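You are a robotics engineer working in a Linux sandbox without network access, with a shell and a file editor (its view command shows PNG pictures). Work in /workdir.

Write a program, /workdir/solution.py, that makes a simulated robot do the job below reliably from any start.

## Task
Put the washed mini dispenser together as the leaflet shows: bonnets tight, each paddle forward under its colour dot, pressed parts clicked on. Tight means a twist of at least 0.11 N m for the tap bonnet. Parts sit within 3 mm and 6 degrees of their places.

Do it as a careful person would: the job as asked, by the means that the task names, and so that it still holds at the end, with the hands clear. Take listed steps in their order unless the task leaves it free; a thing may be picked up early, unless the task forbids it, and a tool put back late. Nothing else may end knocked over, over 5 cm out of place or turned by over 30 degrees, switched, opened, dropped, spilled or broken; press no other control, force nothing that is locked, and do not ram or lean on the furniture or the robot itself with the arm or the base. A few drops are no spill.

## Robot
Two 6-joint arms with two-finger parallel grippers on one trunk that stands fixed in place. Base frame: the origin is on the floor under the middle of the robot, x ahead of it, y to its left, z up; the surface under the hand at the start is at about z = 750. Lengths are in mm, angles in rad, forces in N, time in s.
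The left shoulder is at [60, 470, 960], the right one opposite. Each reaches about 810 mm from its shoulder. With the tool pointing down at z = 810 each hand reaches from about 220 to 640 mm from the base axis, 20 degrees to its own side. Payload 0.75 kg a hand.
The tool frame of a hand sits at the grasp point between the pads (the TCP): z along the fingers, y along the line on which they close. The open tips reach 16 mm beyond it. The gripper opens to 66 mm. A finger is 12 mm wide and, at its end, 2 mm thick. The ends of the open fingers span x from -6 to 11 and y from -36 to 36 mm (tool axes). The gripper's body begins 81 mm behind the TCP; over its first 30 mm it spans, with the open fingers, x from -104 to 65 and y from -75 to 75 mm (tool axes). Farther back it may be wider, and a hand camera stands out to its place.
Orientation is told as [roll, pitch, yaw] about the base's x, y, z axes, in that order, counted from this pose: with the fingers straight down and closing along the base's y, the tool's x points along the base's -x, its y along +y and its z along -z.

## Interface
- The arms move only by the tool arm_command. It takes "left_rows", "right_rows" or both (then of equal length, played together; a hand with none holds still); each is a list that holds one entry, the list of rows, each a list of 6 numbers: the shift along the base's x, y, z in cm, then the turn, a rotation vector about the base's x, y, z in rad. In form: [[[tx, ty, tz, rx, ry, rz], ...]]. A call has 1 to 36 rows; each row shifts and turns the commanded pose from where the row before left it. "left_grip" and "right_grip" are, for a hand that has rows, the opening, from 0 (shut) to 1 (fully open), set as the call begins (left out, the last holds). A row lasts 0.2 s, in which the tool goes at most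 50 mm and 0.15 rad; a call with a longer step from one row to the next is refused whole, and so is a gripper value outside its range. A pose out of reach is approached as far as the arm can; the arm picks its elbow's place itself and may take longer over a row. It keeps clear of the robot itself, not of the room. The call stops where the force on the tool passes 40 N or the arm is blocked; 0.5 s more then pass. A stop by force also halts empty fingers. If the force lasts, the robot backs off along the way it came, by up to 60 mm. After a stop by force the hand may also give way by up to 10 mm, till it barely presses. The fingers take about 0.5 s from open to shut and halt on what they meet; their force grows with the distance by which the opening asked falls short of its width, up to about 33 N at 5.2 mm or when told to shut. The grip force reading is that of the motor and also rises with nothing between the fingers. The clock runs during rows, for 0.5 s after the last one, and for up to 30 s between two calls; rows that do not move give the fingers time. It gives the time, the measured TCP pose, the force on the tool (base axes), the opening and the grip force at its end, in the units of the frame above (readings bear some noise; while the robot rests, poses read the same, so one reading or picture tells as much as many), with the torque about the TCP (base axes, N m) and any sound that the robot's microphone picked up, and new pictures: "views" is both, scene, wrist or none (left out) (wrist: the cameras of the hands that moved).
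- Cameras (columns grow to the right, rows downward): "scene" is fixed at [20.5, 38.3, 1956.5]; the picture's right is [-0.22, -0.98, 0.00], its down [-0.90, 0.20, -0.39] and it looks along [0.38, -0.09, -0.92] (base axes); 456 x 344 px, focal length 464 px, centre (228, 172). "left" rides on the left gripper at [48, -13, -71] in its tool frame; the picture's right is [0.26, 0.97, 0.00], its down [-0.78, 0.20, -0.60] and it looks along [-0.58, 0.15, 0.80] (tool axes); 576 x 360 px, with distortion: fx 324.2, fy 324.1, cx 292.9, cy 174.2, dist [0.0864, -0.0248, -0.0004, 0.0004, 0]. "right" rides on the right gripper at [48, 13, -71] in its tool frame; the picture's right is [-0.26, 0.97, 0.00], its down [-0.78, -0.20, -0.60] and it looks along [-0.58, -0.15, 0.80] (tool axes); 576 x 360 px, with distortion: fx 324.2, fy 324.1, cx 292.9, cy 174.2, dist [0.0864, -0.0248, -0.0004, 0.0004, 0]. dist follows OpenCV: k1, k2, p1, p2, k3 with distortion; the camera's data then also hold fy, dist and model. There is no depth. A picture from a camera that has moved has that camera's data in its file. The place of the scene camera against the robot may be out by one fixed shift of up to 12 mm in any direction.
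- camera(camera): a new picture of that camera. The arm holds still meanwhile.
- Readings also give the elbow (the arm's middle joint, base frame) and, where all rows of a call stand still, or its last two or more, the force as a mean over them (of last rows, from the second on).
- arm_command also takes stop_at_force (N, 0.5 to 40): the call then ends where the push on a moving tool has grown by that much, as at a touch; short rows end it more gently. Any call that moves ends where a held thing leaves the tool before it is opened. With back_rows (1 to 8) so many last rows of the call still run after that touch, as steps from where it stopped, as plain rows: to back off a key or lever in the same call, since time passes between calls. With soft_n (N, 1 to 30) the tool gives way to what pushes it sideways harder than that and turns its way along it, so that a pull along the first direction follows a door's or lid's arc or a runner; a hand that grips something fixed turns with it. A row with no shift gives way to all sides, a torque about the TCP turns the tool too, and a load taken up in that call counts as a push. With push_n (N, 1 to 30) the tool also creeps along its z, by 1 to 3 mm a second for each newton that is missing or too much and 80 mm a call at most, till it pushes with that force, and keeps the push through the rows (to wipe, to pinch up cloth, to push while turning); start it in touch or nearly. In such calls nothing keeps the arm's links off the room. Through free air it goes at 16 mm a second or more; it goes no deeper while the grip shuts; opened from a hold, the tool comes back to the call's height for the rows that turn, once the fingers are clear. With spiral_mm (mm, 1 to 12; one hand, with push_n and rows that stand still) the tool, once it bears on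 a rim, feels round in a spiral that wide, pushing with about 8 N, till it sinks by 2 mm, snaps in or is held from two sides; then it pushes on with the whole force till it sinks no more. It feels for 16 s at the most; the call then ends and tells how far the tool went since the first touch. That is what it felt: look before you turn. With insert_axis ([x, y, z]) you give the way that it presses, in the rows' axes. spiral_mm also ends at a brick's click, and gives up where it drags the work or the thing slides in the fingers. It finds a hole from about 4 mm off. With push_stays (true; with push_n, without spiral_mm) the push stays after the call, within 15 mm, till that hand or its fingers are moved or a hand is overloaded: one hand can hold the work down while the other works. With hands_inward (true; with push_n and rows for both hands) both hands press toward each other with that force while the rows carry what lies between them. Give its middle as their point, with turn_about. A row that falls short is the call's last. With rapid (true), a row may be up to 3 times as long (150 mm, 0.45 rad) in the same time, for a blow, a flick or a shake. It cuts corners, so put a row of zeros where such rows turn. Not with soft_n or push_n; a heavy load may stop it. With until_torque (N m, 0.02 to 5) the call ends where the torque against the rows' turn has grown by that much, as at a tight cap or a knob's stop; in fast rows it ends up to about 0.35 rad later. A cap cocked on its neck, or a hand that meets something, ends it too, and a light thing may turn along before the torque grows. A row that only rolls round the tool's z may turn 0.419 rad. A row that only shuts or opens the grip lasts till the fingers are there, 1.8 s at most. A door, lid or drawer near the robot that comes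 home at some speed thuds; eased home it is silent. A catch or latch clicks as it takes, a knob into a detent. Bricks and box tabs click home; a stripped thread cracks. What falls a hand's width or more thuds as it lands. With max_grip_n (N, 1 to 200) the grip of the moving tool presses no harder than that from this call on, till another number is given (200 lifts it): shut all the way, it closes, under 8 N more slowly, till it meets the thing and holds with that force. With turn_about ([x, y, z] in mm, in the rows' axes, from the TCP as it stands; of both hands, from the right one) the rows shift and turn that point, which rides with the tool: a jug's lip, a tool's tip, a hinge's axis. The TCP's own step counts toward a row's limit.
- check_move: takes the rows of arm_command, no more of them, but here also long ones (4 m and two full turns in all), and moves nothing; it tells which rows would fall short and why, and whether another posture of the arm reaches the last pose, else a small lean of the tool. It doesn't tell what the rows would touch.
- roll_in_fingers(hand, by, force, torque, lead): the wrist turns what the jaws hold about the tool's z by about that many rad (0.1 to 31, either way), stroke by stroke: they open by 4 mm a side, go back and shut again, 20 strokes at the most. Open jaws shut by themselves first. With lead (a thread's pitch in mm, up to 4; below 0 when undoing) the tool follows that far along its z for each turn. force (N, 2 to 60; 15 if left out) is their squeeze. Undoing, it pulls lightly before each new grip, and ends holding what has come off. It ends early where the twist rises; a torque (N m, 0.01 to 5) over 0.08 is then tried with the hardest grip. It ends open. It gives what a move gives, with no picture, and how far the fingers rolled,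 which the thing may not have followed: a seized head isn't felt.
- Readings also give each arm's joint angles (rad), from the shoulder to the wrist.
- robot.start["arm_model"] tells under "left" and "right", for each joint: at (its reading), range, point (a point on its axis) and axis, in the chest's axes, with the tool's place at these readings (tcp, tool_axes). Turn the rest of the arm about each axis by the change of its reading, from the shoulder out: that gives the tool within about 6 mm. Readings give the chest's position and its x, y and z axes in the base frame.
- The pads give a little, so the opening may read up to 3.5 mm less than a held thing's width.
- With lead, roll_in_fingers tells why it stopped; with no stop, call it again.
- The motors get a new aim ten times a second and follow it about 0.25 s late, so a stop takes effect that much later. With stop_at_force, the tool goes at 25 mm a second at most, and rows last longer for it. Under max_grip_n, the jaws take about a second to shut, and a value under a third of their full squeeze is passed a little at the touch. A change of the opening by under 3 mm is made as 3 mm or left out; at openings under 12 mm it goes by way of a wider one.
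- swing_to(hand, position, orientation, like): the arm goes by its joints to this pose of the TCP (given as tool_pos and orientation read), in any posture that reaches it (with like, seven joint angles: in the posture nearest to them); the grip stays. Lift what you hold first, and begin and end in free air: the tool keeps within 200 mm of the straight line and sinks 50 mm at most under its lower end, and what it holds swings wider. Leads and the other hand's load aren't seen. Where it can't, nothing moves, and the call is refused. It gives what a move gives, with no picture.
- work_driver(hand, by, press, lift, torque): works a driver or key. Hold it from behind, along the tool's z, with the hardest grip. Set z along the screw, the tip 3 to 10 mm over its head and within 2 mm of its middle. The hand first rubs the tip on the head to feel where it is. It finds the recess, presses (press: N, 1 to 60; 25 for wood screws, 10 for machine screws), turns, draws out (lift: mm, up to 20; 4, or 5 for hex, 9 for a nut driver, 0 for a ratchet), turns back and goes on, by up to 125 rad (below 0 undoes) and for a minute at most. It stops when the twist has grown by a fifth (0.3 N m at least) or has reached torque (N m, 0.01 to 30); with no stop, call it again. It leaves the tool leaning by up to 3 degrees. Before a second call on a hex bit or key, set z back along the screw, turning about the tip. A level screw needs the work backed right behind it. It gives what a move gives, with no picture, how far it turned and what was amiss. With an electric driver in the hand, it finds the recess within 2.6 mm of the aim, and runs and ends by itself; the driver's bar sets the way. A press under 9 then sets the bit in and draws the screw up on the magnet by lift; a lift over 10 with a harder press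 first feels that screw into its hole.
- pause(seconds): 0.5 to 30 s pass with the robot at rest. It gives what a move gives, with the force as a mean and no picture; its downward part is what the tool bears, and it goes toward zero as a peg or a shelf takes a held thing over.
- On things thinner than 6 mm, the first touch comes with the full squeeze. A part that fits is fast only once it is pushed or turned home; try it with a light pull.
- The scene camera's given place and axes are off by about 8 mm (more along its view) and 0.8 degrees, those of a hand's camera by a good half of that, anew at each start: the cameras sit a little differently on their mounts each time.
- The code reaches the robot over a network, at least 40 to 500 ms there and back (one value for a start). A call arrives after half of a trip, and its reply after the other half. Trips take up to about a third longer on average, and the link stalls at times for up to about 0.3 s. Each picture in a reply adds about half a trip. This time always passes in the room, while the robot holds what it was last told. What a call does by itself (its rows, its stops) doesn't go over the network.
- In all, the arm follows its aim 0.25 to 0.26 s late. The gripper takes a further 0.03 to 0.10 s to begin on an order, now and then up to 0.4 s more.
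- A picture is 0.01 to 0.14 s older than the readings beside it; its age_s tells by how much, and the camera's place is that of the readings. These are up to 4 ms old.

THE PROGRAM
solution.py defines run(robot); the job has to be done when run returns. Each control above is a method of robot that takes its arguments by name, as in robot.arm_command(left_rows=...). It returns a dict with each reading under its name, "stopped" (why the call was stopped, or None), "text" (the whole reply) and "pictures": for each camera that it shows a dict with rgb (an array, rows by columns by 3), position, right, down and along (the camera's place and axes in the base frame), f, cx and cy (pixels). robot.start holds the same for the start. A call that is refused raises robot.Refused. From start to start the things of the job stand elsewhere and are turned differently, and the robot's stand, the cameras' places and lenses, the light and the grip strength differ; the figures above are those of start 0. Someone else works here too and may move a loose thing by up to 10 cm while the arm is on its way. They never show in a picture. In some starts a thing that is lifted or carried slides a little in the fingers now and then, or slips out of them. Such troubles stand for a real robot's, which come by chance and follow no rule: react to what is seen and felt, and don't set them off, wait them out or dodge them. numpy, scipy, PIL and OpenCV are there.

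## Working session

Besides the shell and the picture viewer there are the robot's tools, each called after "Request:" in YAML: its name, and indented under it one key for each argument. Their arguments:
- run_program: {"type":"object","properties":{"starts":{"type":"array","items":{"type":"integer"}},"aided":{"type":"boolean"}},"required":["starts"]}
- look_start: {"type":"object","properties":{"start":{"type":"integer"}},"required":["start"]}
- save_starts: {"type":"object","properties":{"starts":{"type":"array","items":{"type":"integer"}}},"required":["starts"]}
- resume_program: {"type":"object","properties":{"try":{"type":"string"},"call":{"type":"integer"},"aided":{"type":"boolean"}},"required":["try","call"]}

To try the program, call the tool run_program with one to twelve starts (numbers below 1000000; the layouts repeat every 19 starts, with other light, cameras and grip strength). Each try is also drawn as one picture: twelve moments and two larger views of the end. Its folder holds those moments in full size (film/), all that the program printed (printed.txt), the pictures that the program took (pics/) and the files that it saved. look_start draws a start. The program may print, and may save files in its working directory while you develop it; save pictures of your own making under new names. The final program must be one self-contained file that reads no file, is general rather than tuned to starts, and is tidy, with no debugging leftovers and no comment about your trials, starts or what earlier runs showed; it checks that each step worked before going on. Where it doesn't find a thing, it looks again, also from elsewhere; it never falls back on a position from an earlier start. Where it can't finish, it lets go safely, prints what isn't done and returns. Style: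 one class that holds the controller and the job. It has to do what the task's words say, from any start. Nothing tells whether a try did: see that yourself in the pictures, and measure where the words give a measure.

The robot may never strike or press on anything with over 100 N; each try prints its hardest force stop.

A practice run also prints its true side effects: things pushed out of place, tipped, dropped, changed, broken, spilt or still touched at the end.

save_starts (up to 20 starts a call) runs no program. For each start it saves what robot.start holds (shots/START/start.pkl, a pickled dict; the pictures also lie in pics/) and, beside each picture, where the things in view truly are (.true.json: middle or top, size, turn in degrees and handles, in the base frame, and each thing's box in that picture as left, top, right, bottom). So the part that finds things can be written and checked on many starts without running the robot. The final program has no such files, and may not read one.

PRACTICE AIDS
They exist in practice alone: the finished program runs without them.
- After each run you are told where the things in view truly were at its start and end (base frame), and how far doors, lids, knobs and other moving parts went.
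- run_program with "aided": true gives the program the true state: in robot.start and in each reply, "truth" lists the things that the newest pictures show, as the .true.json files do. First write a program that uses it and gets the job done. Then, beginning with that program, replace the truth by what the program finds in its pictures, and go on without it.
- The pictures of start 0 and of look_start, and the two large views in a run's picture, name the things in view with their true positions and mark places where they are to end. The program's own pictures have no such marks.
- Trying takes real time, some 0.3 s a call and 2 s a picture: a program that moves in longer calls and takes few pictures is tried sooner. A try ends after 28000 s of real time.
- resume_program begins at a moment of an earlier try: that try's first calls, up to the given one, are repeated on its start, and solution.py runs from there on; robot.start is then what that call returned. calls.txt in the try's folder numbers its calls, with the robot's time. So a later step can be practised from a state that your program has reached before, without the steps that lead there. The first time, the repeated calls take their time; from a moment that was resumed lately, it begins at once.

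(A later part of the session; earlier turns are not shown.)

```bash
cd /workdir && wc -l src/*.py && cat src/a_geo.py src/b_mod.py
```

```text
  173 src/a_geo.py
  171 src/b_mod.py
  168 src/c_vis.py
  183 src/d_est.py
  250 src/e_mov.py
  189 src/f_fnd.py
  226 src/g_hnd.py
  298 src/h_job.py
 1658 total
"""Puts the washed mini dispenser together as its leaflet shows.

Lengths are in mm, angles in rad, forces in N. A pose is a 4 x 4 matrix; a step between two poses is a shift
and a rotation vector. The hand cameras match the outlines of simple models of all things. One Kalman filter
holds where the things are, how they sit in the fingers, and how far the arms and cameras are from their readings.
"""
from itertools import product
from types import SimpleNamespace as Record

import cv2
import numpy as np
from numpy.linalg import inv, norm
from scipy.sparse.csgraph import dijkstra
from scipy.spatial import cKDTree
from scipy.spatial.transform import Rotation

DEG = np.pi / 180
UP = np.array([0.0, 0.0, 1.0])
TABLE = 750.0
TRAY_FLOOR = 754.0


# ---------------------------------------------------------------- poses and kinematics

SHOULDER = {"left": np.array([60.0, 470.0, 960.0]), "right": np.array([60.0, -470.0, 960.0])}
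UPPER_ARM, ELBOW_SET, FOREARM, HAND = np.hypot(60, 300), np.arctan2(60, 300), 300.0, 200.0
JOINT_LOW = np.array([-2.9, -1.7, 0.42, -2.9, 0.3, -2.95])
JOINT_HIGH = np.array([2.9, 1.17, 2.9, 2.9, 2.15, 2.95])
WORK_LOW, WORK_HIGH = np.array([[-2.8, -1.6, 0.44, -0.95, 0.42, -2.6], [2.8, 1.15, 2.8, 0.95, 2.13, 2.6]])  # for fine work
SLIP = np.array([2.5, 3.5, 5, 3, 3.5, 3.5]) * 1e-3  # how unevenly each joint follows its command
AIM_DOUBT = np.array([2, 2, 2, 0.006, 0.006, 0.004])
FINE = [1, 0, 4]  # the three joints that shift the tool by a few centimetres most evenly
STIFFNESS = np.array([145, 235, 300, 80, 150, 60]) * 1e3  # N mm for each rad


def frame(position=(0, 0, 0), turn=(0, 0, 0)):
    pose = np.eye(4)
    pose[:3, :3], pose[:3, 3] = cv2.Rodrigues(np.array(turn, float))[0], position
    return pose


def spun(angle):
    return frame(turn=(0, 0, angle))


def raised(pose, height):
    return frame((0, 0, height)) @ pose


def nudged(pose, step):
    """The pose shifted, and turned about its own origin."""
    result = frame(pose[:3, 3] + step[:3], step[3:])
    result[:3, :3] = result[:3, :3] @ pose[:3, :3]
    return result


def step_to(start, end):
    return np.r_[end[:3, 3] - start[:3, 3], Rotation.from_matrix(end[:3, :3] @ start[:3, :3].T).as_rotvec()]


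def carried(pose, points):
    return np.asarray(points, float) @ pose[..., :3, :3].swapaxes(-1, -2) + (
        pose[:3, 3] if pose.ndim == 2 else pose[:, None, :3, 3])


def unit(vectors):
    return vectors / (norm(vectors, axis=-1, keepdims=True) + 1e-12)


def heading(vector):
    return np.arctan2(vector[1], vector[0])


def slopes(function, at, step=1e-5):
    """Jacobian by differences."""
    value = function(at)
    return np.stack([(function(at + change) - value) / step for change in np.eye(len(at)) * step], -1)


def forward(joints):
    """Tool poses and elbows, from the shoulder, for one row of joint angles or many."""
    q = np.atleast_2d(joints)
    elbow = Rotation.from_euler("ZY", np.c_[q[:, 0], q[:, 1] + ELBOW_SET]).apply(UPPER_ARM * UP)
    forearm = Rotation.from_euler("ZY", np.c_[q[:, 0], q[:, 1] + q[:, 2]])
    tool = np.tile(np.eye(4), (len(q), 1, 1))
    tool[:, :3, :3] = (forearm * Rotation.from_euler("ZYZ", q[:, 3:])).as_matrix()
    tool[:, :3, 3] = elbow + forearm.apply(FOREARM * UP) + HAND * tool[:, :3, 2]
    return (tool, elbow) if np.ndim(joints) == 2 else (tool[0], elbow[0])


def inverse(tools):
    """Joint angles, elbow up, for one tool pose or many; a stretched arm where they are out of reach."""
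    tool = np.reshape(tools, (-1, 4, 4))
    x, y, z = (tool[:, :3, 3] - HAND * tool[:, :3, 2]).T
    bend = np.arccos(np.clip((x * x + y * y + z * z - UPPER_ARM ** 2 - FOREARM ** 2) / (2 * UPPER_ARM * FOREARM), -1, 1))
    lean = np.arctan2(np.hypot(x, y), z) - np.arctan2(FOREARM * np.sin(bend), UPPER_ARM + FOREARM * np.cos(bend))
    forearm = Rotation.from_euler("ZY", np.c_[np.arctan2(y, x), lean + bend]).as_matrix()
    w = forearm.swapaxes(1, 2) @ tool[:, :3, :3]
    q = np.c_[np.arctan2(y, x), lean - ELBOW_SET, bend + ELBOW_SET, np.arctan2(w[:, 1, 2], w[:, 0, 2]),
              np.arccos(np.clip(w[:, 2, 2], -1, 1)), np.arctan2(w[:, 2, 1], -w[:, 2, 0])]
    return q if np.ndim(tools) == 3 else q[0]


def command(joints, trend=0.0):
    """The command that brings the joints to these angles against their weight and, turning that way, their friction."""
    fore = FOREARM * np.sin(joints[1] + joints[2])
    reach = UPPER_ARM * np.sin(joints[1] + ELBOW_SET) + fore
    sag = [0, 0.057 * reach - 3, 0.02 * fore, 0, 10 * np.sin(joints[1] + joints[2] + joints[4]), 0]
    return joints + (trend * np.array([2.6, 4.4 + 0.033 * reach, 7.8, 2.2, 3.5, 2.2]) - sag) / 1000


def tool_axes(azimuth, lean):
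    """Fingers down, but leaning so that they point a little toward the azimuth; the camera trails behind."""
    return spun(azimuth) @ frame(turn=(0, np.pi - lean, 0))


# ---------------------------------------------------------------- models

def ring(radius, z, long=0.0, wide=0.0, sides=32):
    """A level circle, or a rectangle with round corners whose straight parts span +-long and +-wide."""
    angle = (np.arange(sides) + 0.5) * 2 * np.pi / sides
    c, s = np.cos(angle), np.sin(angle)
    radius = max(radius, 0.02) * (1 + (np.pi / sides) ** 2 / 3)
    return np.c_[radius * c + long * np.sign(c), radius * s + wide * np.sign(s), np.full(sides, float(z))]


def loft(rings, pose=np.eye(4), marks=None, contour=True):
    """The skin over a run of rings: from the bottom outward, up the outside, and in again at the top.

    marks numbers the rings that show as edges (by default, those where the skin bends sharply); contour tells
    whether the solid's outline shows, too.
    """
    here = carried(pose, rings)
    along = np.roll(here, -1, 1)
    normal = unit(np.cross(along[1:] - here[:-1], here[1:] - along[:-1]))
    faces = np.concatenate([np.stack([here[:-1], along[:-1], along[1:]], 2),
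                            np.stack([here[:-1], along[1:], here[1:]], 2)]).reshape(-1, 3, 3)
    rounds = np.stack([here[1:-1], along[1:-1], normal[1:], normal[:-1]], 2)
    seams = np.stack([here[:-1], here[1:], np.roll(normal, 1, 1), normal], 2)
    edges = np.concatenate([rounds, seams]).reshape(-1, 4, 3)
    sharp = (edges[:, 2] * edges[:, 3]).sum(1) < 0.8
    if marks is not None:
        sharp = np.isin(np.arange(len(edges)) // here.shape[1] + 1, marks)
    keep = (sharp | contour) & (norm(edges[:, 1] - edges[:, 0], axis=1) > 0.05)
    area = norm(np.cross(faces[:, 1] - faces[:, 0], faces[:, 2] - faces[:, 0]), axis=1)
    return Record(faces=faces[area > 0.1], edges=edges[keep], sharp=sharp[keep])


def lathe(profile, at=(0, 0, 0), turn=(0, 0, 0), sides=32, **shown):
    """A solid of revolution, or a rounded box, from the arguments of its rings."""
    return loft([ring(*row, sides=sides) for row in profile], frame(at, turn), **shown)


def block(low, high, **shown):
    (x, y, z), middle = np.subtract(high, low) / 2, np.add(high, low) / 2
    return lathe([(0, -z), (0, -z, x, y), (0, z, x, y), (0, z)], middle, sides=4, **shown)


def surface(faces, spacing):
    """Points all over these triangles, about this far apart."""
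    area = norm(np.cross(faces[:, 1] - faces[:, 0], faces[:, 2] - faces[:, 0]), axis=1) / 2
    random, count = np.random.default_rng(0), int(8 * area.sum() / spacing ** 2)
    points = np.einsum("ni,nij->nj", random.dirichlet([1, 1, 1], count),
                       faces[random.choice(len(faces), count, p=area / area.sum())])
    points = np.vstack([faces.reshape(-1, 3), points])
    return points[np.unique(np.round(points / spacing), axis=0, return_index=True)[1]]


def model(*solids, spacing=3.0):
    shape = Record(**{key: np.concatenate([vars(solid)[key] for solid in solids]) for key in vars(solids[0])})
    shape.points = surface(shape.faces, spacing)
    shape.low, shape.high = shape.points.min(0), shape.points.max(0)
    return shape


def finger(width, side, grown=0.0):
    """One finger in the tool's frame, with the jaws this far apart."""
    tip = np.array([[-1, 0, 15.7], [8.8, 0, 15.7], [8.8, 2.1, 15.7], [-1, 2.1, 15.7]])
    root = np.array([[-29, 7.6, -62], [20, 7.6, -62], [24.5, 35.5, -62], [-29, 35.5, -62]])
    back = root - [0, 0, 19]
    rings = np.array([np.tile(back.mean(0), (4, 1)), back, root, tip, np.tile(tip.mean(0), (4, 1))])
    rings = (rings + grown * np.array([[-1, -1, 1], [1, -1, 1], [1, 1, 1], [-1, 1, 1]]) + [0, width / 2, 0]) * [1, side, 1]
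    return loft(rings[:, ::side])


def finger_edges(width):
    """The edges of the fingers that stand out against the room, as a model."""
    lines = np.array([[[-1.5, 0.14, 14.3], [-17, 4.36, -28.6]], [[0.5, 0, 15.7], [7.3, 0, 15.7]],
                      [[9.1, 2.7, 14.3], [14.9, 15.1, -14.6]]]) + [0, width / 2, 0]
    lines = np.concatenate([lines, lines * [1, -1, 1]])
    edges = np.concatenate([lines, np.tile([0.0, 0.0, -1.0], (6, 2, 1))], 1)
    return Record(faces=np.zeros((0, 3, 3)), edges=edges, sharp=np.ones(6, bool))


FACING = (0, -np.pi / 2, 0)  # turns a solid's axis toward the front of the dispenser
TANK = np.array([39.5, 0.0, 229.0])
PEG = np.array([39.5, 0.0, 164.5])
BOSS = np.array([99.0, -75.7, 238.8])
TAPS = {"red": np.array([-90.8, 48.15, 167.9]), "blue": np.array([-90.8, -48.15, 167.9])}
DOTS = {colour: np.array([-45.0, tap[1], 206.2]) for colour, tap in TAPS.items()}
SLAT = 10.93  # from one slat of the grille to the next
UNSEEN = {"marks": (), "contour": False}


def line(start, end, normal):
    """A lone edge that shows from one side."""
    return Record(faces=np.zeros((0, 3, 3)), edges=np.array([[start, end, normal, normal]], float), sharp=np.ones(1, bool))


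def dispenser_model():
    """Its origin is on the table under its middle; x runs from its front to its back."""
    solids = [
        lathe([(0, 0), (24, 0, 60, 76), (24, 223, 60, 76), (17, 229, 61, 76), (61.8, 229), (61.8, 160), (54, 152),
               (6.2, 152), (6.2, PEG[2]), (0, PEG[2])], TANK * [1, 1, 0], sides=64, marks=(4,), contour=False),
        lathe([(0, -9), (4.4, -9), (4.4, 0), (0, 0)], BOSS, **UNSEEN),
        block((-125.5, -83, 0), (-44, 83, 7), **UNSEEN), block((-60, -86, 0), (-44, 86, 30), **UNSEEN),
        line((-44.6, -69, 183.3), (-44.6, 69, 183.3), (-1, 0, 0))]
    for tap, dot in zip(TAPS.values(), DOTS.values()):
        side = np.sign(tap[1])
        solids += [
            lathe([(0, -52), (4.5, -52), (6, -39), (13.1, -35), (13.1, 0), (9.6, 0), (9.6, -18), (0, -18)], tap,
                  marks=(5,), contour=False),
            lathe([(13.12, -32), (13.12, -19.2), (13.12, -1)], tap, marks=(1,)),
            line((-44.6, side * 70.45, 120), (-44.6, side * 70.45, 182), (-1, 0, 0)),
            lathe([(0, 0), (15, 0), (15, 3), (9, 3), (9, 36), (0, 36)], (-44, tap[1], 142), FACING, **UNSEEN),
            lathe([(0, -0.3), (6.95, -0.3), (6.95, 0), (0, 0)], dot, FACING, marks=(2,), contour=False),
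            block((-123, side * 79.7 - 3, 0), (-60, side * 79.7 + 3, 16), **UNSEEN)]
    return model(*solids, spacing=4.0)


def surroundings_model():
    """Room to keep out of, behind the trays: the leaflet and the wall, from where the dispenser first stands."""
    leaning = [[(115, y, 0), (300, y, 0), (300, y, 280), (285, y, 280)] for y in (-120, -620)]
    return model(loft(np.array(leaning), **UNSEEN), block((235, -120, 0), (245, 620, 450), **UNSEEN), spacing=12.0)


def paddle_model():
    """The hub stands on the origin and the blade slopes down along -x."""
    half = np.array([(-8.3, 7.0), (-24.7, 13.8), (-41.7, 13.7), (-46, 10.6), (-47.9, 6.3)])
    rim = np.r_[half, half[::-1] * [1, -1]]
    top = np.c_[rim, 20.05 + 0.347 * rim[:, 0]]
    low = top - 3 * UP
    blade = loft(np.array([np.tile(low.mean(0), (10, 1)), low, top, np.tile(top.mean(0), (10, 1))]), marks=(2,), contour=False)
    return model(lathe([(0, 0.2), (8.9, 0.2), (8.9, 17.35), (6.5, 19.9), (0, 19.9)], marks=(3,)), blade, spacing=2.0)


def kind(shape, tint, probes, hold, width, turns=0, floor=0.0, squash=1.0, grain=1e-4):
    """A kind of part.

    tint is its colour, as the logs of red and blue over green; probes are points where that and its grain show.
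    hold is the point that the fingertips pinch, and width how thick the part is there. turns tells how many times it looks the
    same in a full turn (0 for round ones), floor how high it lies over a tray, and squash how a grip flattens it.
    """
    edges = shape.edges * ([[1, squash, 1]] * 2 + [[squash, 1, squash]] * 2)
    pinched = Record(**{**vars(shape), "faces": shape.faces * [1, squash, 1], "edges": edges})
    return Record(shape=shape, pinched=pinched, tint=np.array(tint), probes=np.array(probes, float), hold=np.array(hold, float),
                  width=width, turns=turns, floor=floor, grain=grain)


def upright(*heights):
    return [(0, 0, z) for z in heights]


KINDS = {
    "baffle": kind(
        model(lathe([(0, 17.4), (47.6, 17.4), (47.6, 19.8), (9, 19.8), (9, 34), (8, 35), (0, 35)], sides=48, marks=(3, 5)),
              lathe([(0, 0), (43, 0), (43, 17.4), (0, 17.4)], **UNSEEN)),
        (-0.5, 0.42), ring(36, 20, sides=8), (0, 0, 28.5), 18.0, floor=-1.0),
    "collar": kind(
        model(lathe([(0, 0.5), (32.5, 0.5), (58, 30), (58, 39.6), (77.8, 39.6), (77.8, 41.9), (74.6, 47.1), (59.8, 47.9),
                     (56.2, 44.3), (55.3, 31), (30.9, 4.2), (9.8, 4.2), (9.8, 21.2), (0, 21.2)], sides=48, marks=(7, 9, 10, 12))),
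        (0, 0), np.r_[ring(67, 47, sides=8), upright(21)], (0, 0, 15), 19.6),
    "spike": kind(
        model(lathe([(0, 0.5), (13.5, 0.5), (13.5, 15.9), (12.2, 16.9), (8.55, 16.9), (8.55, 27), (7.45, 33), (4.8, 37.5),
                     (2.5, 39), (0, 39)], marks=(2, 3, 4)), spacing=2.0),
        (0.04, -0.15), upright(8, 15, 22, 30), (0, 0, 24), 17.1),
    "filter": kind(
        model(lathe([(0, 0.2), (10, 0.2), (10, 18.5), (8.5, 19.6), (6.55, 19.9), (0, 19.9)], marks=(4,)), spacing=2.0),
        (-0.52, -0.46), ring(8, 3, sides=6), (0, 0, 14), 20.0),
    "pan": kind(
        model(lathe([(0, 1), (6, 1, 21.4, 67.6), (7.5, 3, 21.4, 67.6), (7.5, 23.6, 21.4, 67.6), (4.75, 23.6, 21.4, 67.6),
                     (4.75, 4, 21.4, 67.6), (0, 4)], sides=16, marks=(4,)),
              *[line((-23, side * 65.5, 18.5), (23, side * 65.5, 18.5), (0, -side, 0.1)) for side in (1, -1)]),
        (0, 0), ring(0, 15, 14, 58, sides=4).tolist() + upright(15), (27.5, 0, 15), 2.8, turns=2),
    "grille": kind(
        model(block((-20.2, -3.94, 0.75), (20.2, 3.94, 13.2), marks=(2,)),
              *[block((x - 1.85, -69.9, 0.45), (x + 1.85, 69.9, 3.55), marks=()) for x in (-22.35, 22.35)],
              *[block((-21.5, y - 3.11, 0.75), (21.5, y + 3.11, 3.42), marks=())
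                for y in np.outer([-1, 1], 12.26 + SLAT * np.arange(6)).flat]),
        (-0.03, 0.05), ring(0, 3, 22, 50, sides=4).tolist() + upright(10), (-14, 0, 10), 7.4, turns=2, floor=8.0),
    "plunger": kind(
        model(lathe([(0, 1), (8.1, 1), (8.9, 2), (8.9, 13.5), (8.1, 14.3), (3, 14.3), (3, 51.3), (2.3, 52), (0, 52)], marks=(5,)),
              spacing=2.0),
        (0.11, -0.42), upright(2, 4, 6), (0, 0, 42), 6.0, squash=0.7),
    "spring": kind(
        model(lathe([(0, 1.3), (6.05, 1.3), (6.05, 16.7), (4.7, 16.7), (4.7, 2), (0, 2)], marks=()), spacing=2.0),
        (-0.07, -0.02), np.r_[ring(4, 4, sides=4), ring(4, 13, sides=4)], (0, 0, 13), 13.0, grain=0.09),
    "bonnet": kind(
        model(lathe([(0, 0.4), (16.5, 0.4), (16.5, 24.7), (15.3, 26), (3.8, 26), (3.8, 10), (0, 10)], marks=(2, 4)), spacing=2.0),
        (0, 0), np.r_[ring(10, 26, sides=4), upright(5)], (0, 0, 17), 33.0),
    "red paddle": kind(paddle_model(), (0.8, 0.09), [(0, 0, 15), (-20, 0, 13), (-40, 7, 7), (-40, -7, 7)], (0, 0, 13.5), 17.8, 1),
    "blue paddle": kind(paddle_model(), (-0.36, 0.52), [(0, 0, 15), (-20, 0, 13), (-40, 7, 7), (-40, -7, 7)], (0, 0, 13.5), 17.8, 1),
}


PINCH = np.array([3.5, 0.0, 13.0])  # where the fingertips meet a part, in the tool's frame
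HUB = np.array([3.0, 0.0, 13.0])  # the same for a part that they turn
HEEL, TOE = np.array([7.0, 0.0, 15.7]), np.array([-1.0, 0.0, 15.7])  # where shut, leaning fingers press down and ahead
THREAD, PITCH = 6.0, 2.0  # how far a bonnet goes down its thread, and how far in a turn
STROKE_STEP = 8 * DEG
TIGHT = 0.15  # N m; the twist of a tight bonnet, with a margin
PUSHES = (6, 13, 18, 22, 26, 30)
SQUEEZE = {"spring": 8, "bonnet": 26}
LEANS = np.array([0, 8, 15, 21, 25, 28, 31, 34, 38, 45]) * DEG


# Views of the dispenser (spot, distance, slope, swing), and spots round it where its parts lie
VIEWS = {"right": [((-30, 0, 200), 250, 55, 15), ((-70, 0, 170), 220, 30, -45), ((-70, 0, 170), 220, 45, 15),
                   ((-70, 0, 150), 230, 60, -30)],
         "left": [((-30, 0, 200), 280, 40, 0), ((-70, 0, 170), 240, 30, 35), ((-70, 0, 170), 250, 50, -10)]}
OVERVIEWS = [((-80, 0, 90), 270, 35, -20), ((-10, 0, 200), 260, 55, 10)]
SPOTS = {"right": [(20, -290, 10), (-120, -230, 10), (-120, -370, 10), (-60, -300, 10), (20, -200, 10), (20, -390, 10),
                   (-170, -60, 0), (-170, 50, 0), (-60, -480, 0), (-180, -300, 0)],
         "left": [(-100, 270, 10), (-60, 390, 10), (50, 420, 10), (50, 270, 10), (-130, 400, 10), (120, 330, 10),
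                  (-30, 500, 0), (-30, 180, 0), (-180, 200, 0)]}
TRAYS = model(block((-200, 143, 0), (110, 450, 12)), block((-205, -440, 0), (105, -128, 12)), spacing=6.0).points
TANK_REACH = 640.0  # how far from its shoulder the hand can work down in the tank


def opening(part):
    """How wide the fingers go down round a part."""
    return max(part.kind.width + 15, 24)


def hand_points(width):
    """Points on the fingers and on the rest of the hand, in the tool's frame."""
    fingers = FINGER_POINTS + [0, width / 2, 0]
    return np.vstack([fingers, fingers * [1, -1, 1], PALM_POINTS])


FINGER_POINTS = np.vstack([surface(finger(0, 1).faces, 7.0), [p for p in surface(finger(0, 1).faces, 3.0) if p[2] > -8]])
PALM_POINTS = model(block((-20, -75, -108), (28, 75, -81)), block((-104, -25, -140), (-20, 25, -84)),
                    block((-35, -28, -215), (25, 28, -108)), spacing=10.0).points
CAMERA_POINTS = model(block((-8, -8, -17), (8, 8, 0)), spacing=6.0).points
```

```bash
cd /workdir && cat src/c_vis.py src/d_est.py
```

```text
# ---------------------------------------------------------------- pictures

CONTRAST = np.array([[0.33, 0.33, 0.33], [1.0, -1.0, 0.0], [-0.4, -0.4, 0.8]], np.float32)


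def prepare(picture):
    """A picture with what the matching needs: smooth colours, their tint and grain, and how they change at two scales."""
    rgb = picture["rgb"].astype(np.float32)
    view = Record(rgb=rgb, smooth=cv2.GaussianBlur(rgb, (0, 0), 0.6), dist=np.array(picture["dist"], float),
                  focal=np.array([picture["f"], picture["fy"]]), centre=np.array([picture["cx"], picture["cy"]]),
                  free=np.zeros(rgb.shape[:2], np.uint8), changes={})
    view.free[3:-3, 3:-3] = 1
    logs = np.log(view.smooth + 10)
    view.tint = logs[..., [0, 2]] - logs[..., [1]]
    view.grain = cv2.GaussianBlur(np.abs(logs - cv2.GaussianBlur(logs, (0, 0), 2.0)).mean(2), (0, 0), 1.5)
    for blur in (1.2, 2.5):
        colours = cv2.GaussianBlur(np.log(rgb + 15), (0, 0), blur) @ CONTRAST.T
        dy, dx = np.gradient(colours * 2.5 * blur, axis=(0, 1))
        view.changes[blur] = np.dstack([(dx * dx - dy * dy).sum(2), 2 * (dx * dy).sum(2)])
    return view


def project(view, points):
    """Pixels of points given in the camera's frame."""
    flat = points[..., :2] / np.maximum(points[..., 2:], 1.0)
    r2 = np.minimum((flat ** 2).sum(-1, keepdims=True), 2.0)
    return flat * (1 + view.dist[0] * r2 + view.dist[1] * r2 * r2) * view.focal + view.centre


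def sight(view, pixel):
    """The direction, in the camera's frame, that a pixel sees."""
    flat = (np.asarray(pixel, float) - view.centre) / view.focal
    for _ in range(5):
        flat = flat + (pixel - project(view, np.r_[flat, 1.0])) / view.focal
    return unit(np.r_[flat, 1.0])


def lookup(image, pixels):
    column = np.clip(pixels[..., 0] + 0.5, 0, image.shape[1] - 1).astype(int)
    return image[np.clip(pixels[..., 1] + 0.5, 0, image.shape[0] - 1).astype(int), column]


def hidden(points, faces, slack=1.2):
    """Which points lie behind one of the triangles; all in the camera's frame."""
    if not len(points):
        return np.zeros(0, bool)
    faces = faces[(np.linalg.det(faces) < -1e-3) & (faces[:, :, 2].max(1) > 1)]
    flat, corners = points[:, :2] / points[:, 2:], faces[:, :, :2] / np.maximum(faces[:, :, 2:], 1e-3)
    faces = faces[((corners.max(1) > flat.min(0)) & (corners.min(1) < flat.max(0))).all(1)]
    shares = inv(faces.swapaxes(1, 2)).astype(np.float32) @ points.T.astype(np.float32)
    return ((shares.min(1) > -1e-5) & (shares.sum(1) > 1 + slack / norm(points, axis=1))).any(0)


def outline(view, shape, pose, blockers=(), count=300, spacing=3.0, masked=True):
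    """Points on the edges of a model that should show, and their directions; pose and result in the camera's frame."""
    start, end, before, after = shape.edges.swapaxes(0, 1)
    toward = inv(pose)[:3, 3] - start
    first, second = (toward * before).sum(1) > 0, (toward * after).sum(1) > 0
    convex = (np.cross(before, after) * (end - start)).sum(1) > 0
    shown = np.where(first == second, first & shape.sharp, convex)
    start, end = carried(pose, start[shown]), carried(pose, end[shown])
    ahead = (start[:, 2] > 20) & (end[:, 2] > 20)
    start, end = start[ahead], end[ahead]
    length = np.r_[0, np.cumsum(np.minimum(norm(project(view, end) - project(view, start), axis=1), 300))]
    spacing = max(spacing, length[-1] / count / 2)
    where = np.interp(np.arange(spacing / 2, length[-1], spacing), length, np.arange(len(length)))
    index = where.astype(int)
    points = start[index] + (where - index)[:, None] * (end - start)[index]
    keep = lookup(view.free, project(view, points)) >= masked
    keep[keep] = ~hidden(points[keep], np.concatenate([carried(pose, shape.faces), *blockers]))
    return points[keep], unit(end - start)[index][keep]


def across(view, points, directions):
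    """Pixels of edge points, and the directions across the edge there."""
    pixels = project(view, points)
    along = unit(project(view, points + 0.1 * directions) - pixels)
    return pixels, along[:, ::-1] * [-1, 1]


def edginess(view, pixels, normals, blur):
    """From 0 to 1, how clearly the picture has an edge of that direction at those pixels."""
    doubled = np.c_[normals[:, 0] ** 2 - normals[:, 1] ** 2, 2 * normals[:, 0] * normals[:, 1]].astype(np.float32)
    change = lookup(view.changes[blur], pixels)
    size = np.sqrt(np.hypot(change[..., 0], change[..., 1])) + 1e-6
    agreement = np.maximum((change * doubled).sum(-1) / size ** 2, 0)
    return np.where(lookup(view.free, pixels) > 0, agreement ** 2 * size / (size + 0.12), 0.12)


def edges_across(view, pixels, normals, reach):
    """For every half pixel along each normal: where exactly an edge lies there, and its contrast, which is 0 for none."""
    steps = np.arange(-reach - 1, reach + 1.01, 0.5)
    sideways = normals[:, None, None, ::-1] * [-1, 1] * np.array([-1.0, 0.0, 1.0])[:, None]
    line = pixels[:, None] + steps[:, None] * normals[:, None]
    grid = (line[:, :, None] + sideways).reshape(len(pixels), -1, 2).astype(np.float32)
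    colours = cv2.remap(view.smooth, grid, None, cv2.INTER_CUBIC).reshape(len(pixels), -1, 3, 3).mean(2)
    contrast = norm((colours[:, 2:] - colours[:, :-2]) @ CONTRAST.T, axis=2) / (colours.mean((1, 2)) + 15)[:, None]
    low, middle, high = contrast[:, :-2], contrast[:, 1:-1], contrast[:, 2:]
    peak = (middle >= low) & (middle >= high) & (lookup(view.free, line[:, 2:-2]) > 0)
    fine = 0.25 * (low - high) / np.minimum(low - 2 * middle + high, -1e-9)
    return steps[2:-2] + np.clip(fine, -0.5, 0.5), middle * peak


def pixel_slopes(view, points, pose):
    """How the pixels of a model's points move with a step of its pose."""
    by_point = np.stack([(project(view, points + 0.01 * axis) - project(view, points)) / 0.01 for axis in np.eye(3)], -1)
    return np.concatenate([by_point, np.cross((points - pose[:3, 3])[:, None], by_point)], -1)


def refine(view, shape, guess, doubt, blockers, step, reach, rivals=0):
    """Draws a model's outline onto the edges within reach of it; see match.

    Rivals start some pixels off, in case it lies on the wrong one of two close edges.
    """
    pose, prior = nudged(guess, step), inv(doubt)
    points, directions = outline(view, shape, pose, blockers)
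    if len(points) < 12:
        return None
    pixels, normals = across(view, points, directions)
    gaps, contrasts = edges_across(view, pixels, normals, reach + 6 * bool(rivals))
    rows = np.einsum("ni,nij->nj", normals, pixel_slopes(view, points, pose))
    scatter = np.linalg.cholesky(inv(prior / 3 + rows.T @ rows / len(rows) / 1.2 ** 2))
    tries = step + np.r_[np.zeros((1, 6)), np.random.default_rng(0).normal(size=(rivals, 6))] @ scatter.T
    targets, each = gaps + (rows @ step)[:, None], np.arange(len(rows))
    for _ in range(4 if rivals else 1):
        off = (targets - (tries @ rows.T)[..., None]) / (0.7 * reach)
        nearest = (np.log(contrasts + 1e-30) - off ** 2).argmax(2)
        target, contrast = targets[each, nearest], contrasts[each, nearest]
        trust = contrast ** 2 / (contrast ** 2 + 0.04 ** 2) * min(1.0, 60 / len(points)) / 0.6 ** 2
        for _ in range(4):
            weighted = rows.T * (trust / (1 + ((target - tries @ rows.T) / (0.3 * reach)) ** 2))[:, None]
            covers = inv(prior + weighted @ rows)
            tries = (covers @ (weighted @ target[..., None]))[..., 0]
    share = np.mean((np.abs(target - tries @ rows.T) < 1.0) & (contrast > 0.02), axis=1)
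    surprise = np.sqrt((tries @ prior * tries).sum(1))
    merit = share - 0.008 * surprise ** 2
    best = merit.argmax()
    return Record(step=tries[best], cover=covers[best], count=len(rows), share=share[best], surprise=surprise[best], merit=merit[best])


def match(view, shape, guess, doubt, blockers=()):
    """Fits a model to the picture, from a guess of its pose in the camera's frame and that guess's covariance.

    Gives the step from the guess, its covariance, and the share of the outline that the picture bears out.
    """
    step, random, root = np.zeros(6), np.random.default_rng(0), np.linalg.cholesky(doubt)
    points, directions = outline(view, shape, guess, blockers, count=150)
    if len(points) < 12:
        return None
    pixels, normals = across(view, points, directions)
    moves = pixel_slopes(view, points, guess) @ root
    spread, tries = np.sqrt(np.median((moves ** 2).sum((1, 2)))), np.zeros((1, 6))
    for width in (w for w in (1.3, 0.5, 0.25, 0.12, 0.06) if w * spread > 0.7):
        tries = np.vstack([tries, tries[random.integers(len(tries), size=1500)] + width * random.normal(size=(1500, 6))])
        places = pixels + (tries @ moves.reshape(-1, 6).T).reshape(len(tries), -1, 2)
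        merit = edginess(view, places, normals, 2.5 if width * spread > 3 else 1.2).mean(1)
        tries = tries[np.argsort(0.004 * (tries ** 2).sum(1) - merit)[:12]]
        step = root @ tries[0]
    fits = [Record(step=step)]
    for reach, rivals in ((4.0, 0), (3.0, 0), (2.0, 0), (1.5, 0), (2.0, 80), (2.0, 0), (1.5, 0)):
        if rivals and not 0.4 < fits[-1].share < 0.9:
            break
        fits.append(refine(view, shape, guess, doubt, blockers, fits[-1].step, reach, rivals))
        if fits[-1] is None:
            return None
    return fits[-1] if fits[-1].merit > fits[4].merit + 0.02 else fits[4]


# ---------------------------------------------------------------- the controller and the job

ARM_DOUBT = np.r_[np.array([1.2, 0.7, 0.5, 2.5, 1.8, 2.2]) * DEG, 7, 7, 3]
WOBBLE = np.r_[[0.5] * 3, [0.12 * DEG] * 3]  # what the arm's error model leaves over; it changes with the posture
MOUNT_DOUBT = np.r_[[4.0] * 3, [0.5 * DEG] * 3]


def doubts(xy, z, tilt, yaw):
    return np.array([xy, xy, z, tilt * DEG, tilt * DEG, yaw * DEG])


class Assembler:
    def __init__(self, robot):
        self.robot, self.reply, self.fast = robot, robot.start, False
        self.state, self.cover, self.things = np.zeros(0), np.zeros((0, 0)), []
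        self.left, self.right = self.add_arm("left"), self.add_arm("right")
        self.dispenser = self.add_thing("dispenser", dispenser_model())
        self.surroundings = self.add_thing("surroundings", surroundings_model())
        names = [*KINDS, "plunger", "spring", "bonnet"]
        self.parts = [self.add_thing(name, KINDS[name].shape, KINDS[name]) for name in sorted(names, key=names.index)]
        self.spare = self.add_unknowns(doubts(0.1, 0.1, 0.05, 0.05))
        self.steps = self.seats()

    # ------------------------------------------------------------ the filter

    def add_unknowns(self, doubt):
        index = len(self.state) + np.arange(len(doubt))
        self.state, self.cover = np.pad(self.state, (0, len(doubt))), np.pad(self.cover, (0, len(doubt)))
        self.cover[index, index] = np.square(doubt)
        return index

    def add_arm(self, name):
        arm = Record(number=name, name=name, parent=None, anchor=None, index=self.add_unknowns(np.r_[ARM_DOUBT, 3, 3, 3, WOBBLE[3:]]),
                     joints=self.read_joints(name), width=self.reply[name + "_gripper_width"])
        self.state[arm.index[8]] = -4.0  # the arms hang a little lower than they read
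        arm.white = np.zeros(2)
        self.restart(arm, 1.0)
        picture = self.reply["pictures"][name]
        axes = Rotation.from_matrix(np.array([picture["right"], picture["down"], picture["along"]]).T).as_rotvec()
        arm.camera = Record(parent=arm, index=self.add_unknowns(MOUNT_DOUBT),
                            anchor=inv(forward(arm.joints)[0]) @ frame(picture["position"] - SHOULDER[name], axes))
        return arm

    def add_thing(self, name, shape, kind=None):
        thing = Record(number=len(self.things), name=name, shape=shape, kind=kind, parent=None, anchor=None, hint=None,
                       origin=None, index=self.add_unknowns(np.ones(6)))
        self.things.append(thing)
        return thing

    def other(self, arm):
        return self.left if arm is self.right else self.right

    def read_joints(self, name):
        """The six angles that move; those of the left arm are read as in a mirror."""
        return np.delete(self.reply[name + "_joint angles"], 2) * ([-1, 1, 1, -1, 1, -1] if name == "left" else 1)

    def put(self, thing, pose, doubt, parent=None):
        """Starts a thing's estimate anew, at a pose in its parent's frame."""
        thing.anchor, thing.parent = pose, parent
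        self.state[thing.index] = self.cover[thing.index] = self.cover[:, thing.index] = 0
        self.loosen(thing, doubt)

    def loosen(self, thing, doubt):
        """Adds to the doubt of a thing's pose: one figure for each axis, or rows of steps that it may have taken."""
        steps = np.diag(doubt) if np.ndim(doubt) == 1 else doubt
        self.cover[np.ix_(thing.index, thing.index)] += steps.T @ steps

    def note_joints(self, arm, joints):
        """Takes a new reading; the farther the arm went, the less is known of its wobble."""
        went, index = norm(joints - arm.joints), arm.index[9:]
        kept = np.exp(-went / 0.5 - min(went / 0.02, 0.15))
        self.state[index] *= kept
        self.cover[index] *= kept
        self.cover[:, index] *= kept
        self.cover[index, index] += (1 - kept ** 2) * WOBBLE ** 2
        arm.joints = joints

    def where(self, thing, state=None):
        """The true pose of an arm's tool, a camera or a thing."""
        own = (self.state if state is None else state)[thing.index]
        if thing.anchor is None:
            return nudged(forward(thing.joints + own[:6])[0], own[9:] + np.r_[SHOULDER[thing.name] + own[6:9], 0, 0, 0])
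        pose = nudged(thing.anchor, own)
        return pose if thing.parent is None else self.where(thing.parent, state) @ pose

    def seen_from(self, camera, thing):
        """A thing's pose in a camera's frame, and how that changes with the filter's state."""
        index, links = set(), [camera, thing]
        for link in links:
            index.update(link.index)
            links += [link.parent] if link.parent else []
        index = sorted(index)

        def relative(values):
            state = self.state.copy()
            state[index] = values
            return inv(self.where(camera, state)) @ self.where(thing, state)

        pose, jacobian = relative(self.state[index]), np.zeros((6, len(self.state)))
        jacobian[:, index] = slopes(lambda values: step_to(pose, relative(values)), self.state[index])
        return pose, jacobian

    def learn(self, view, thing, fitter):
        """Lets the fitter correct a thing's expected pose in a picture, and spreads that over the filter's state."""
        guess, jacobian = self.seen_from(view.arm.camera, thing)
        doubt = jacobian @ self.cover @ jacobian.T + np.diag(doubts(0.03, 0.03, 0.02, 0.02) ** 2)
        fit = fitter(guess, doubt)
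        if fit:
            gain = self.cover @ jacobian.T @ inv(doubt)
            change = gain @ fit.step
            self.state += change
            self.state += gain @ step_to(inv(self.where(view.arm.camera)) @ self.where(thing), nudged(guess, fit.step))
            self.cover += np.diag((0.03 * change) ** 2) - gain @ (doubt - fit.cover) @ gain.T
            self.cover = (self.cover + self.cover.T) / 2
        return fit

    def observe(self, view, thing, least=0.55):
        """The match of a thing where it is expected, or None; with it, its estimate and the arm's get better."""
        def fitter(guess, doubt):
            fit = self.last_fit = match(view, thing.shape, guess, doubt, self.blockers(view, thing))
            if fit and fit.share > least and fit.surprise < 6 and self.grain_fits(view, thing, nudged(guess, fit.step)):
                return fit
        return self.learn(view, thing, fitter)

    @staticmethod
    def grain_fits(view, thing, pose):
        """Tells the coils of a spring from smooth things with a like outline."""
        return not thing.kind or lookup(view.grain, project(view, carried(pose, thing.kind.probes))).mean() > 0.6 * thing.kind.grain

    def track(self, view, thing, doubt, least=0.55):
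        """Whether a thing shows that may have moved by up to about that much."""
        before, best = (self.state, self.cover), (0.0, self.state, self.cover)
        for rank, share in enumerate((0.06, 0.3, 1.0)):
            self.state, self.cover = (values.copy() for values in before)
            self.loosen(thing, share * doubt)
            fit = self.observe(view, thing, least)
            merit = fit.merit - 0.55 * rank / np.sqrt(fit.count) if fit else 0
            if merit > best[0]:
                best = merit, self.state, self.cover
            if best[0] > 0.88:
                break
        merit, self.state, self.cover = best
        return merit > 0

    def blockers(self, view, but):
        if but.parent is view.arm:
            return []
        into = inv(self.where(view.arm.camera))
        return [carried(into @ self.where(thing), thing.shape.faces) for thing in self.things
                if thing not in (but, self.surroundings) and thing.anchor is not None]

    # ------------------------------------------------------------ looking

    def take_view(self, arm, **changes):
        view = prepare({**self.reply["pictures"][arm.name], **changes})
        view.arm = arm
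        return view

    def snap(self, arm, grip=None):
        self.send(arm, np.zeros((1, 6)), grip, views="wrist")
        view = self.take_view(arm)
        self.mask_fingers(view)
        return view

    def mask_fingers(self, view):
        into = inv(self.where(view.arm.camera)) @ self.where(view.arm)
        for side in (1, -1):
            corners = carried(into, finger(view.arm.width, side, 0.8).faces).reshape(-1, 3)
            cv2.fillConvexPoly(view.free, cv2.convexHull(project(view, corners[corners[:, 2] > 3]).astype(np.int32)), 0)

    def calibrate_camera(self, arm):
        """The fingers tell how the camera sits on the hand.

        The brighter of two pictures has them before a light ground. The first fit is to their bare outline.
        """
        self.park(arm)
        rgb = np.maximum(self.robot.start["pictures"][arm.name]["rgb"], self.snap(arm).rgb.astype(np.uint8))
        fingers = Record(kind=None, parent=arm, anchor=np.eye(4), index=self.spare, shape=finger_edges(arm.width))
        for darkest in (0.6 * cv2.threshold(rgb[..., 1], 0, 255, cv2.THRESH_OTSU)[0], 0):
            self.loosen(arm.camera, MOUNT_DOUBT / 4)
            self.observe(self.take_view(arm, rgb=np.maximum(rgb, darkest)), fingers)
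```

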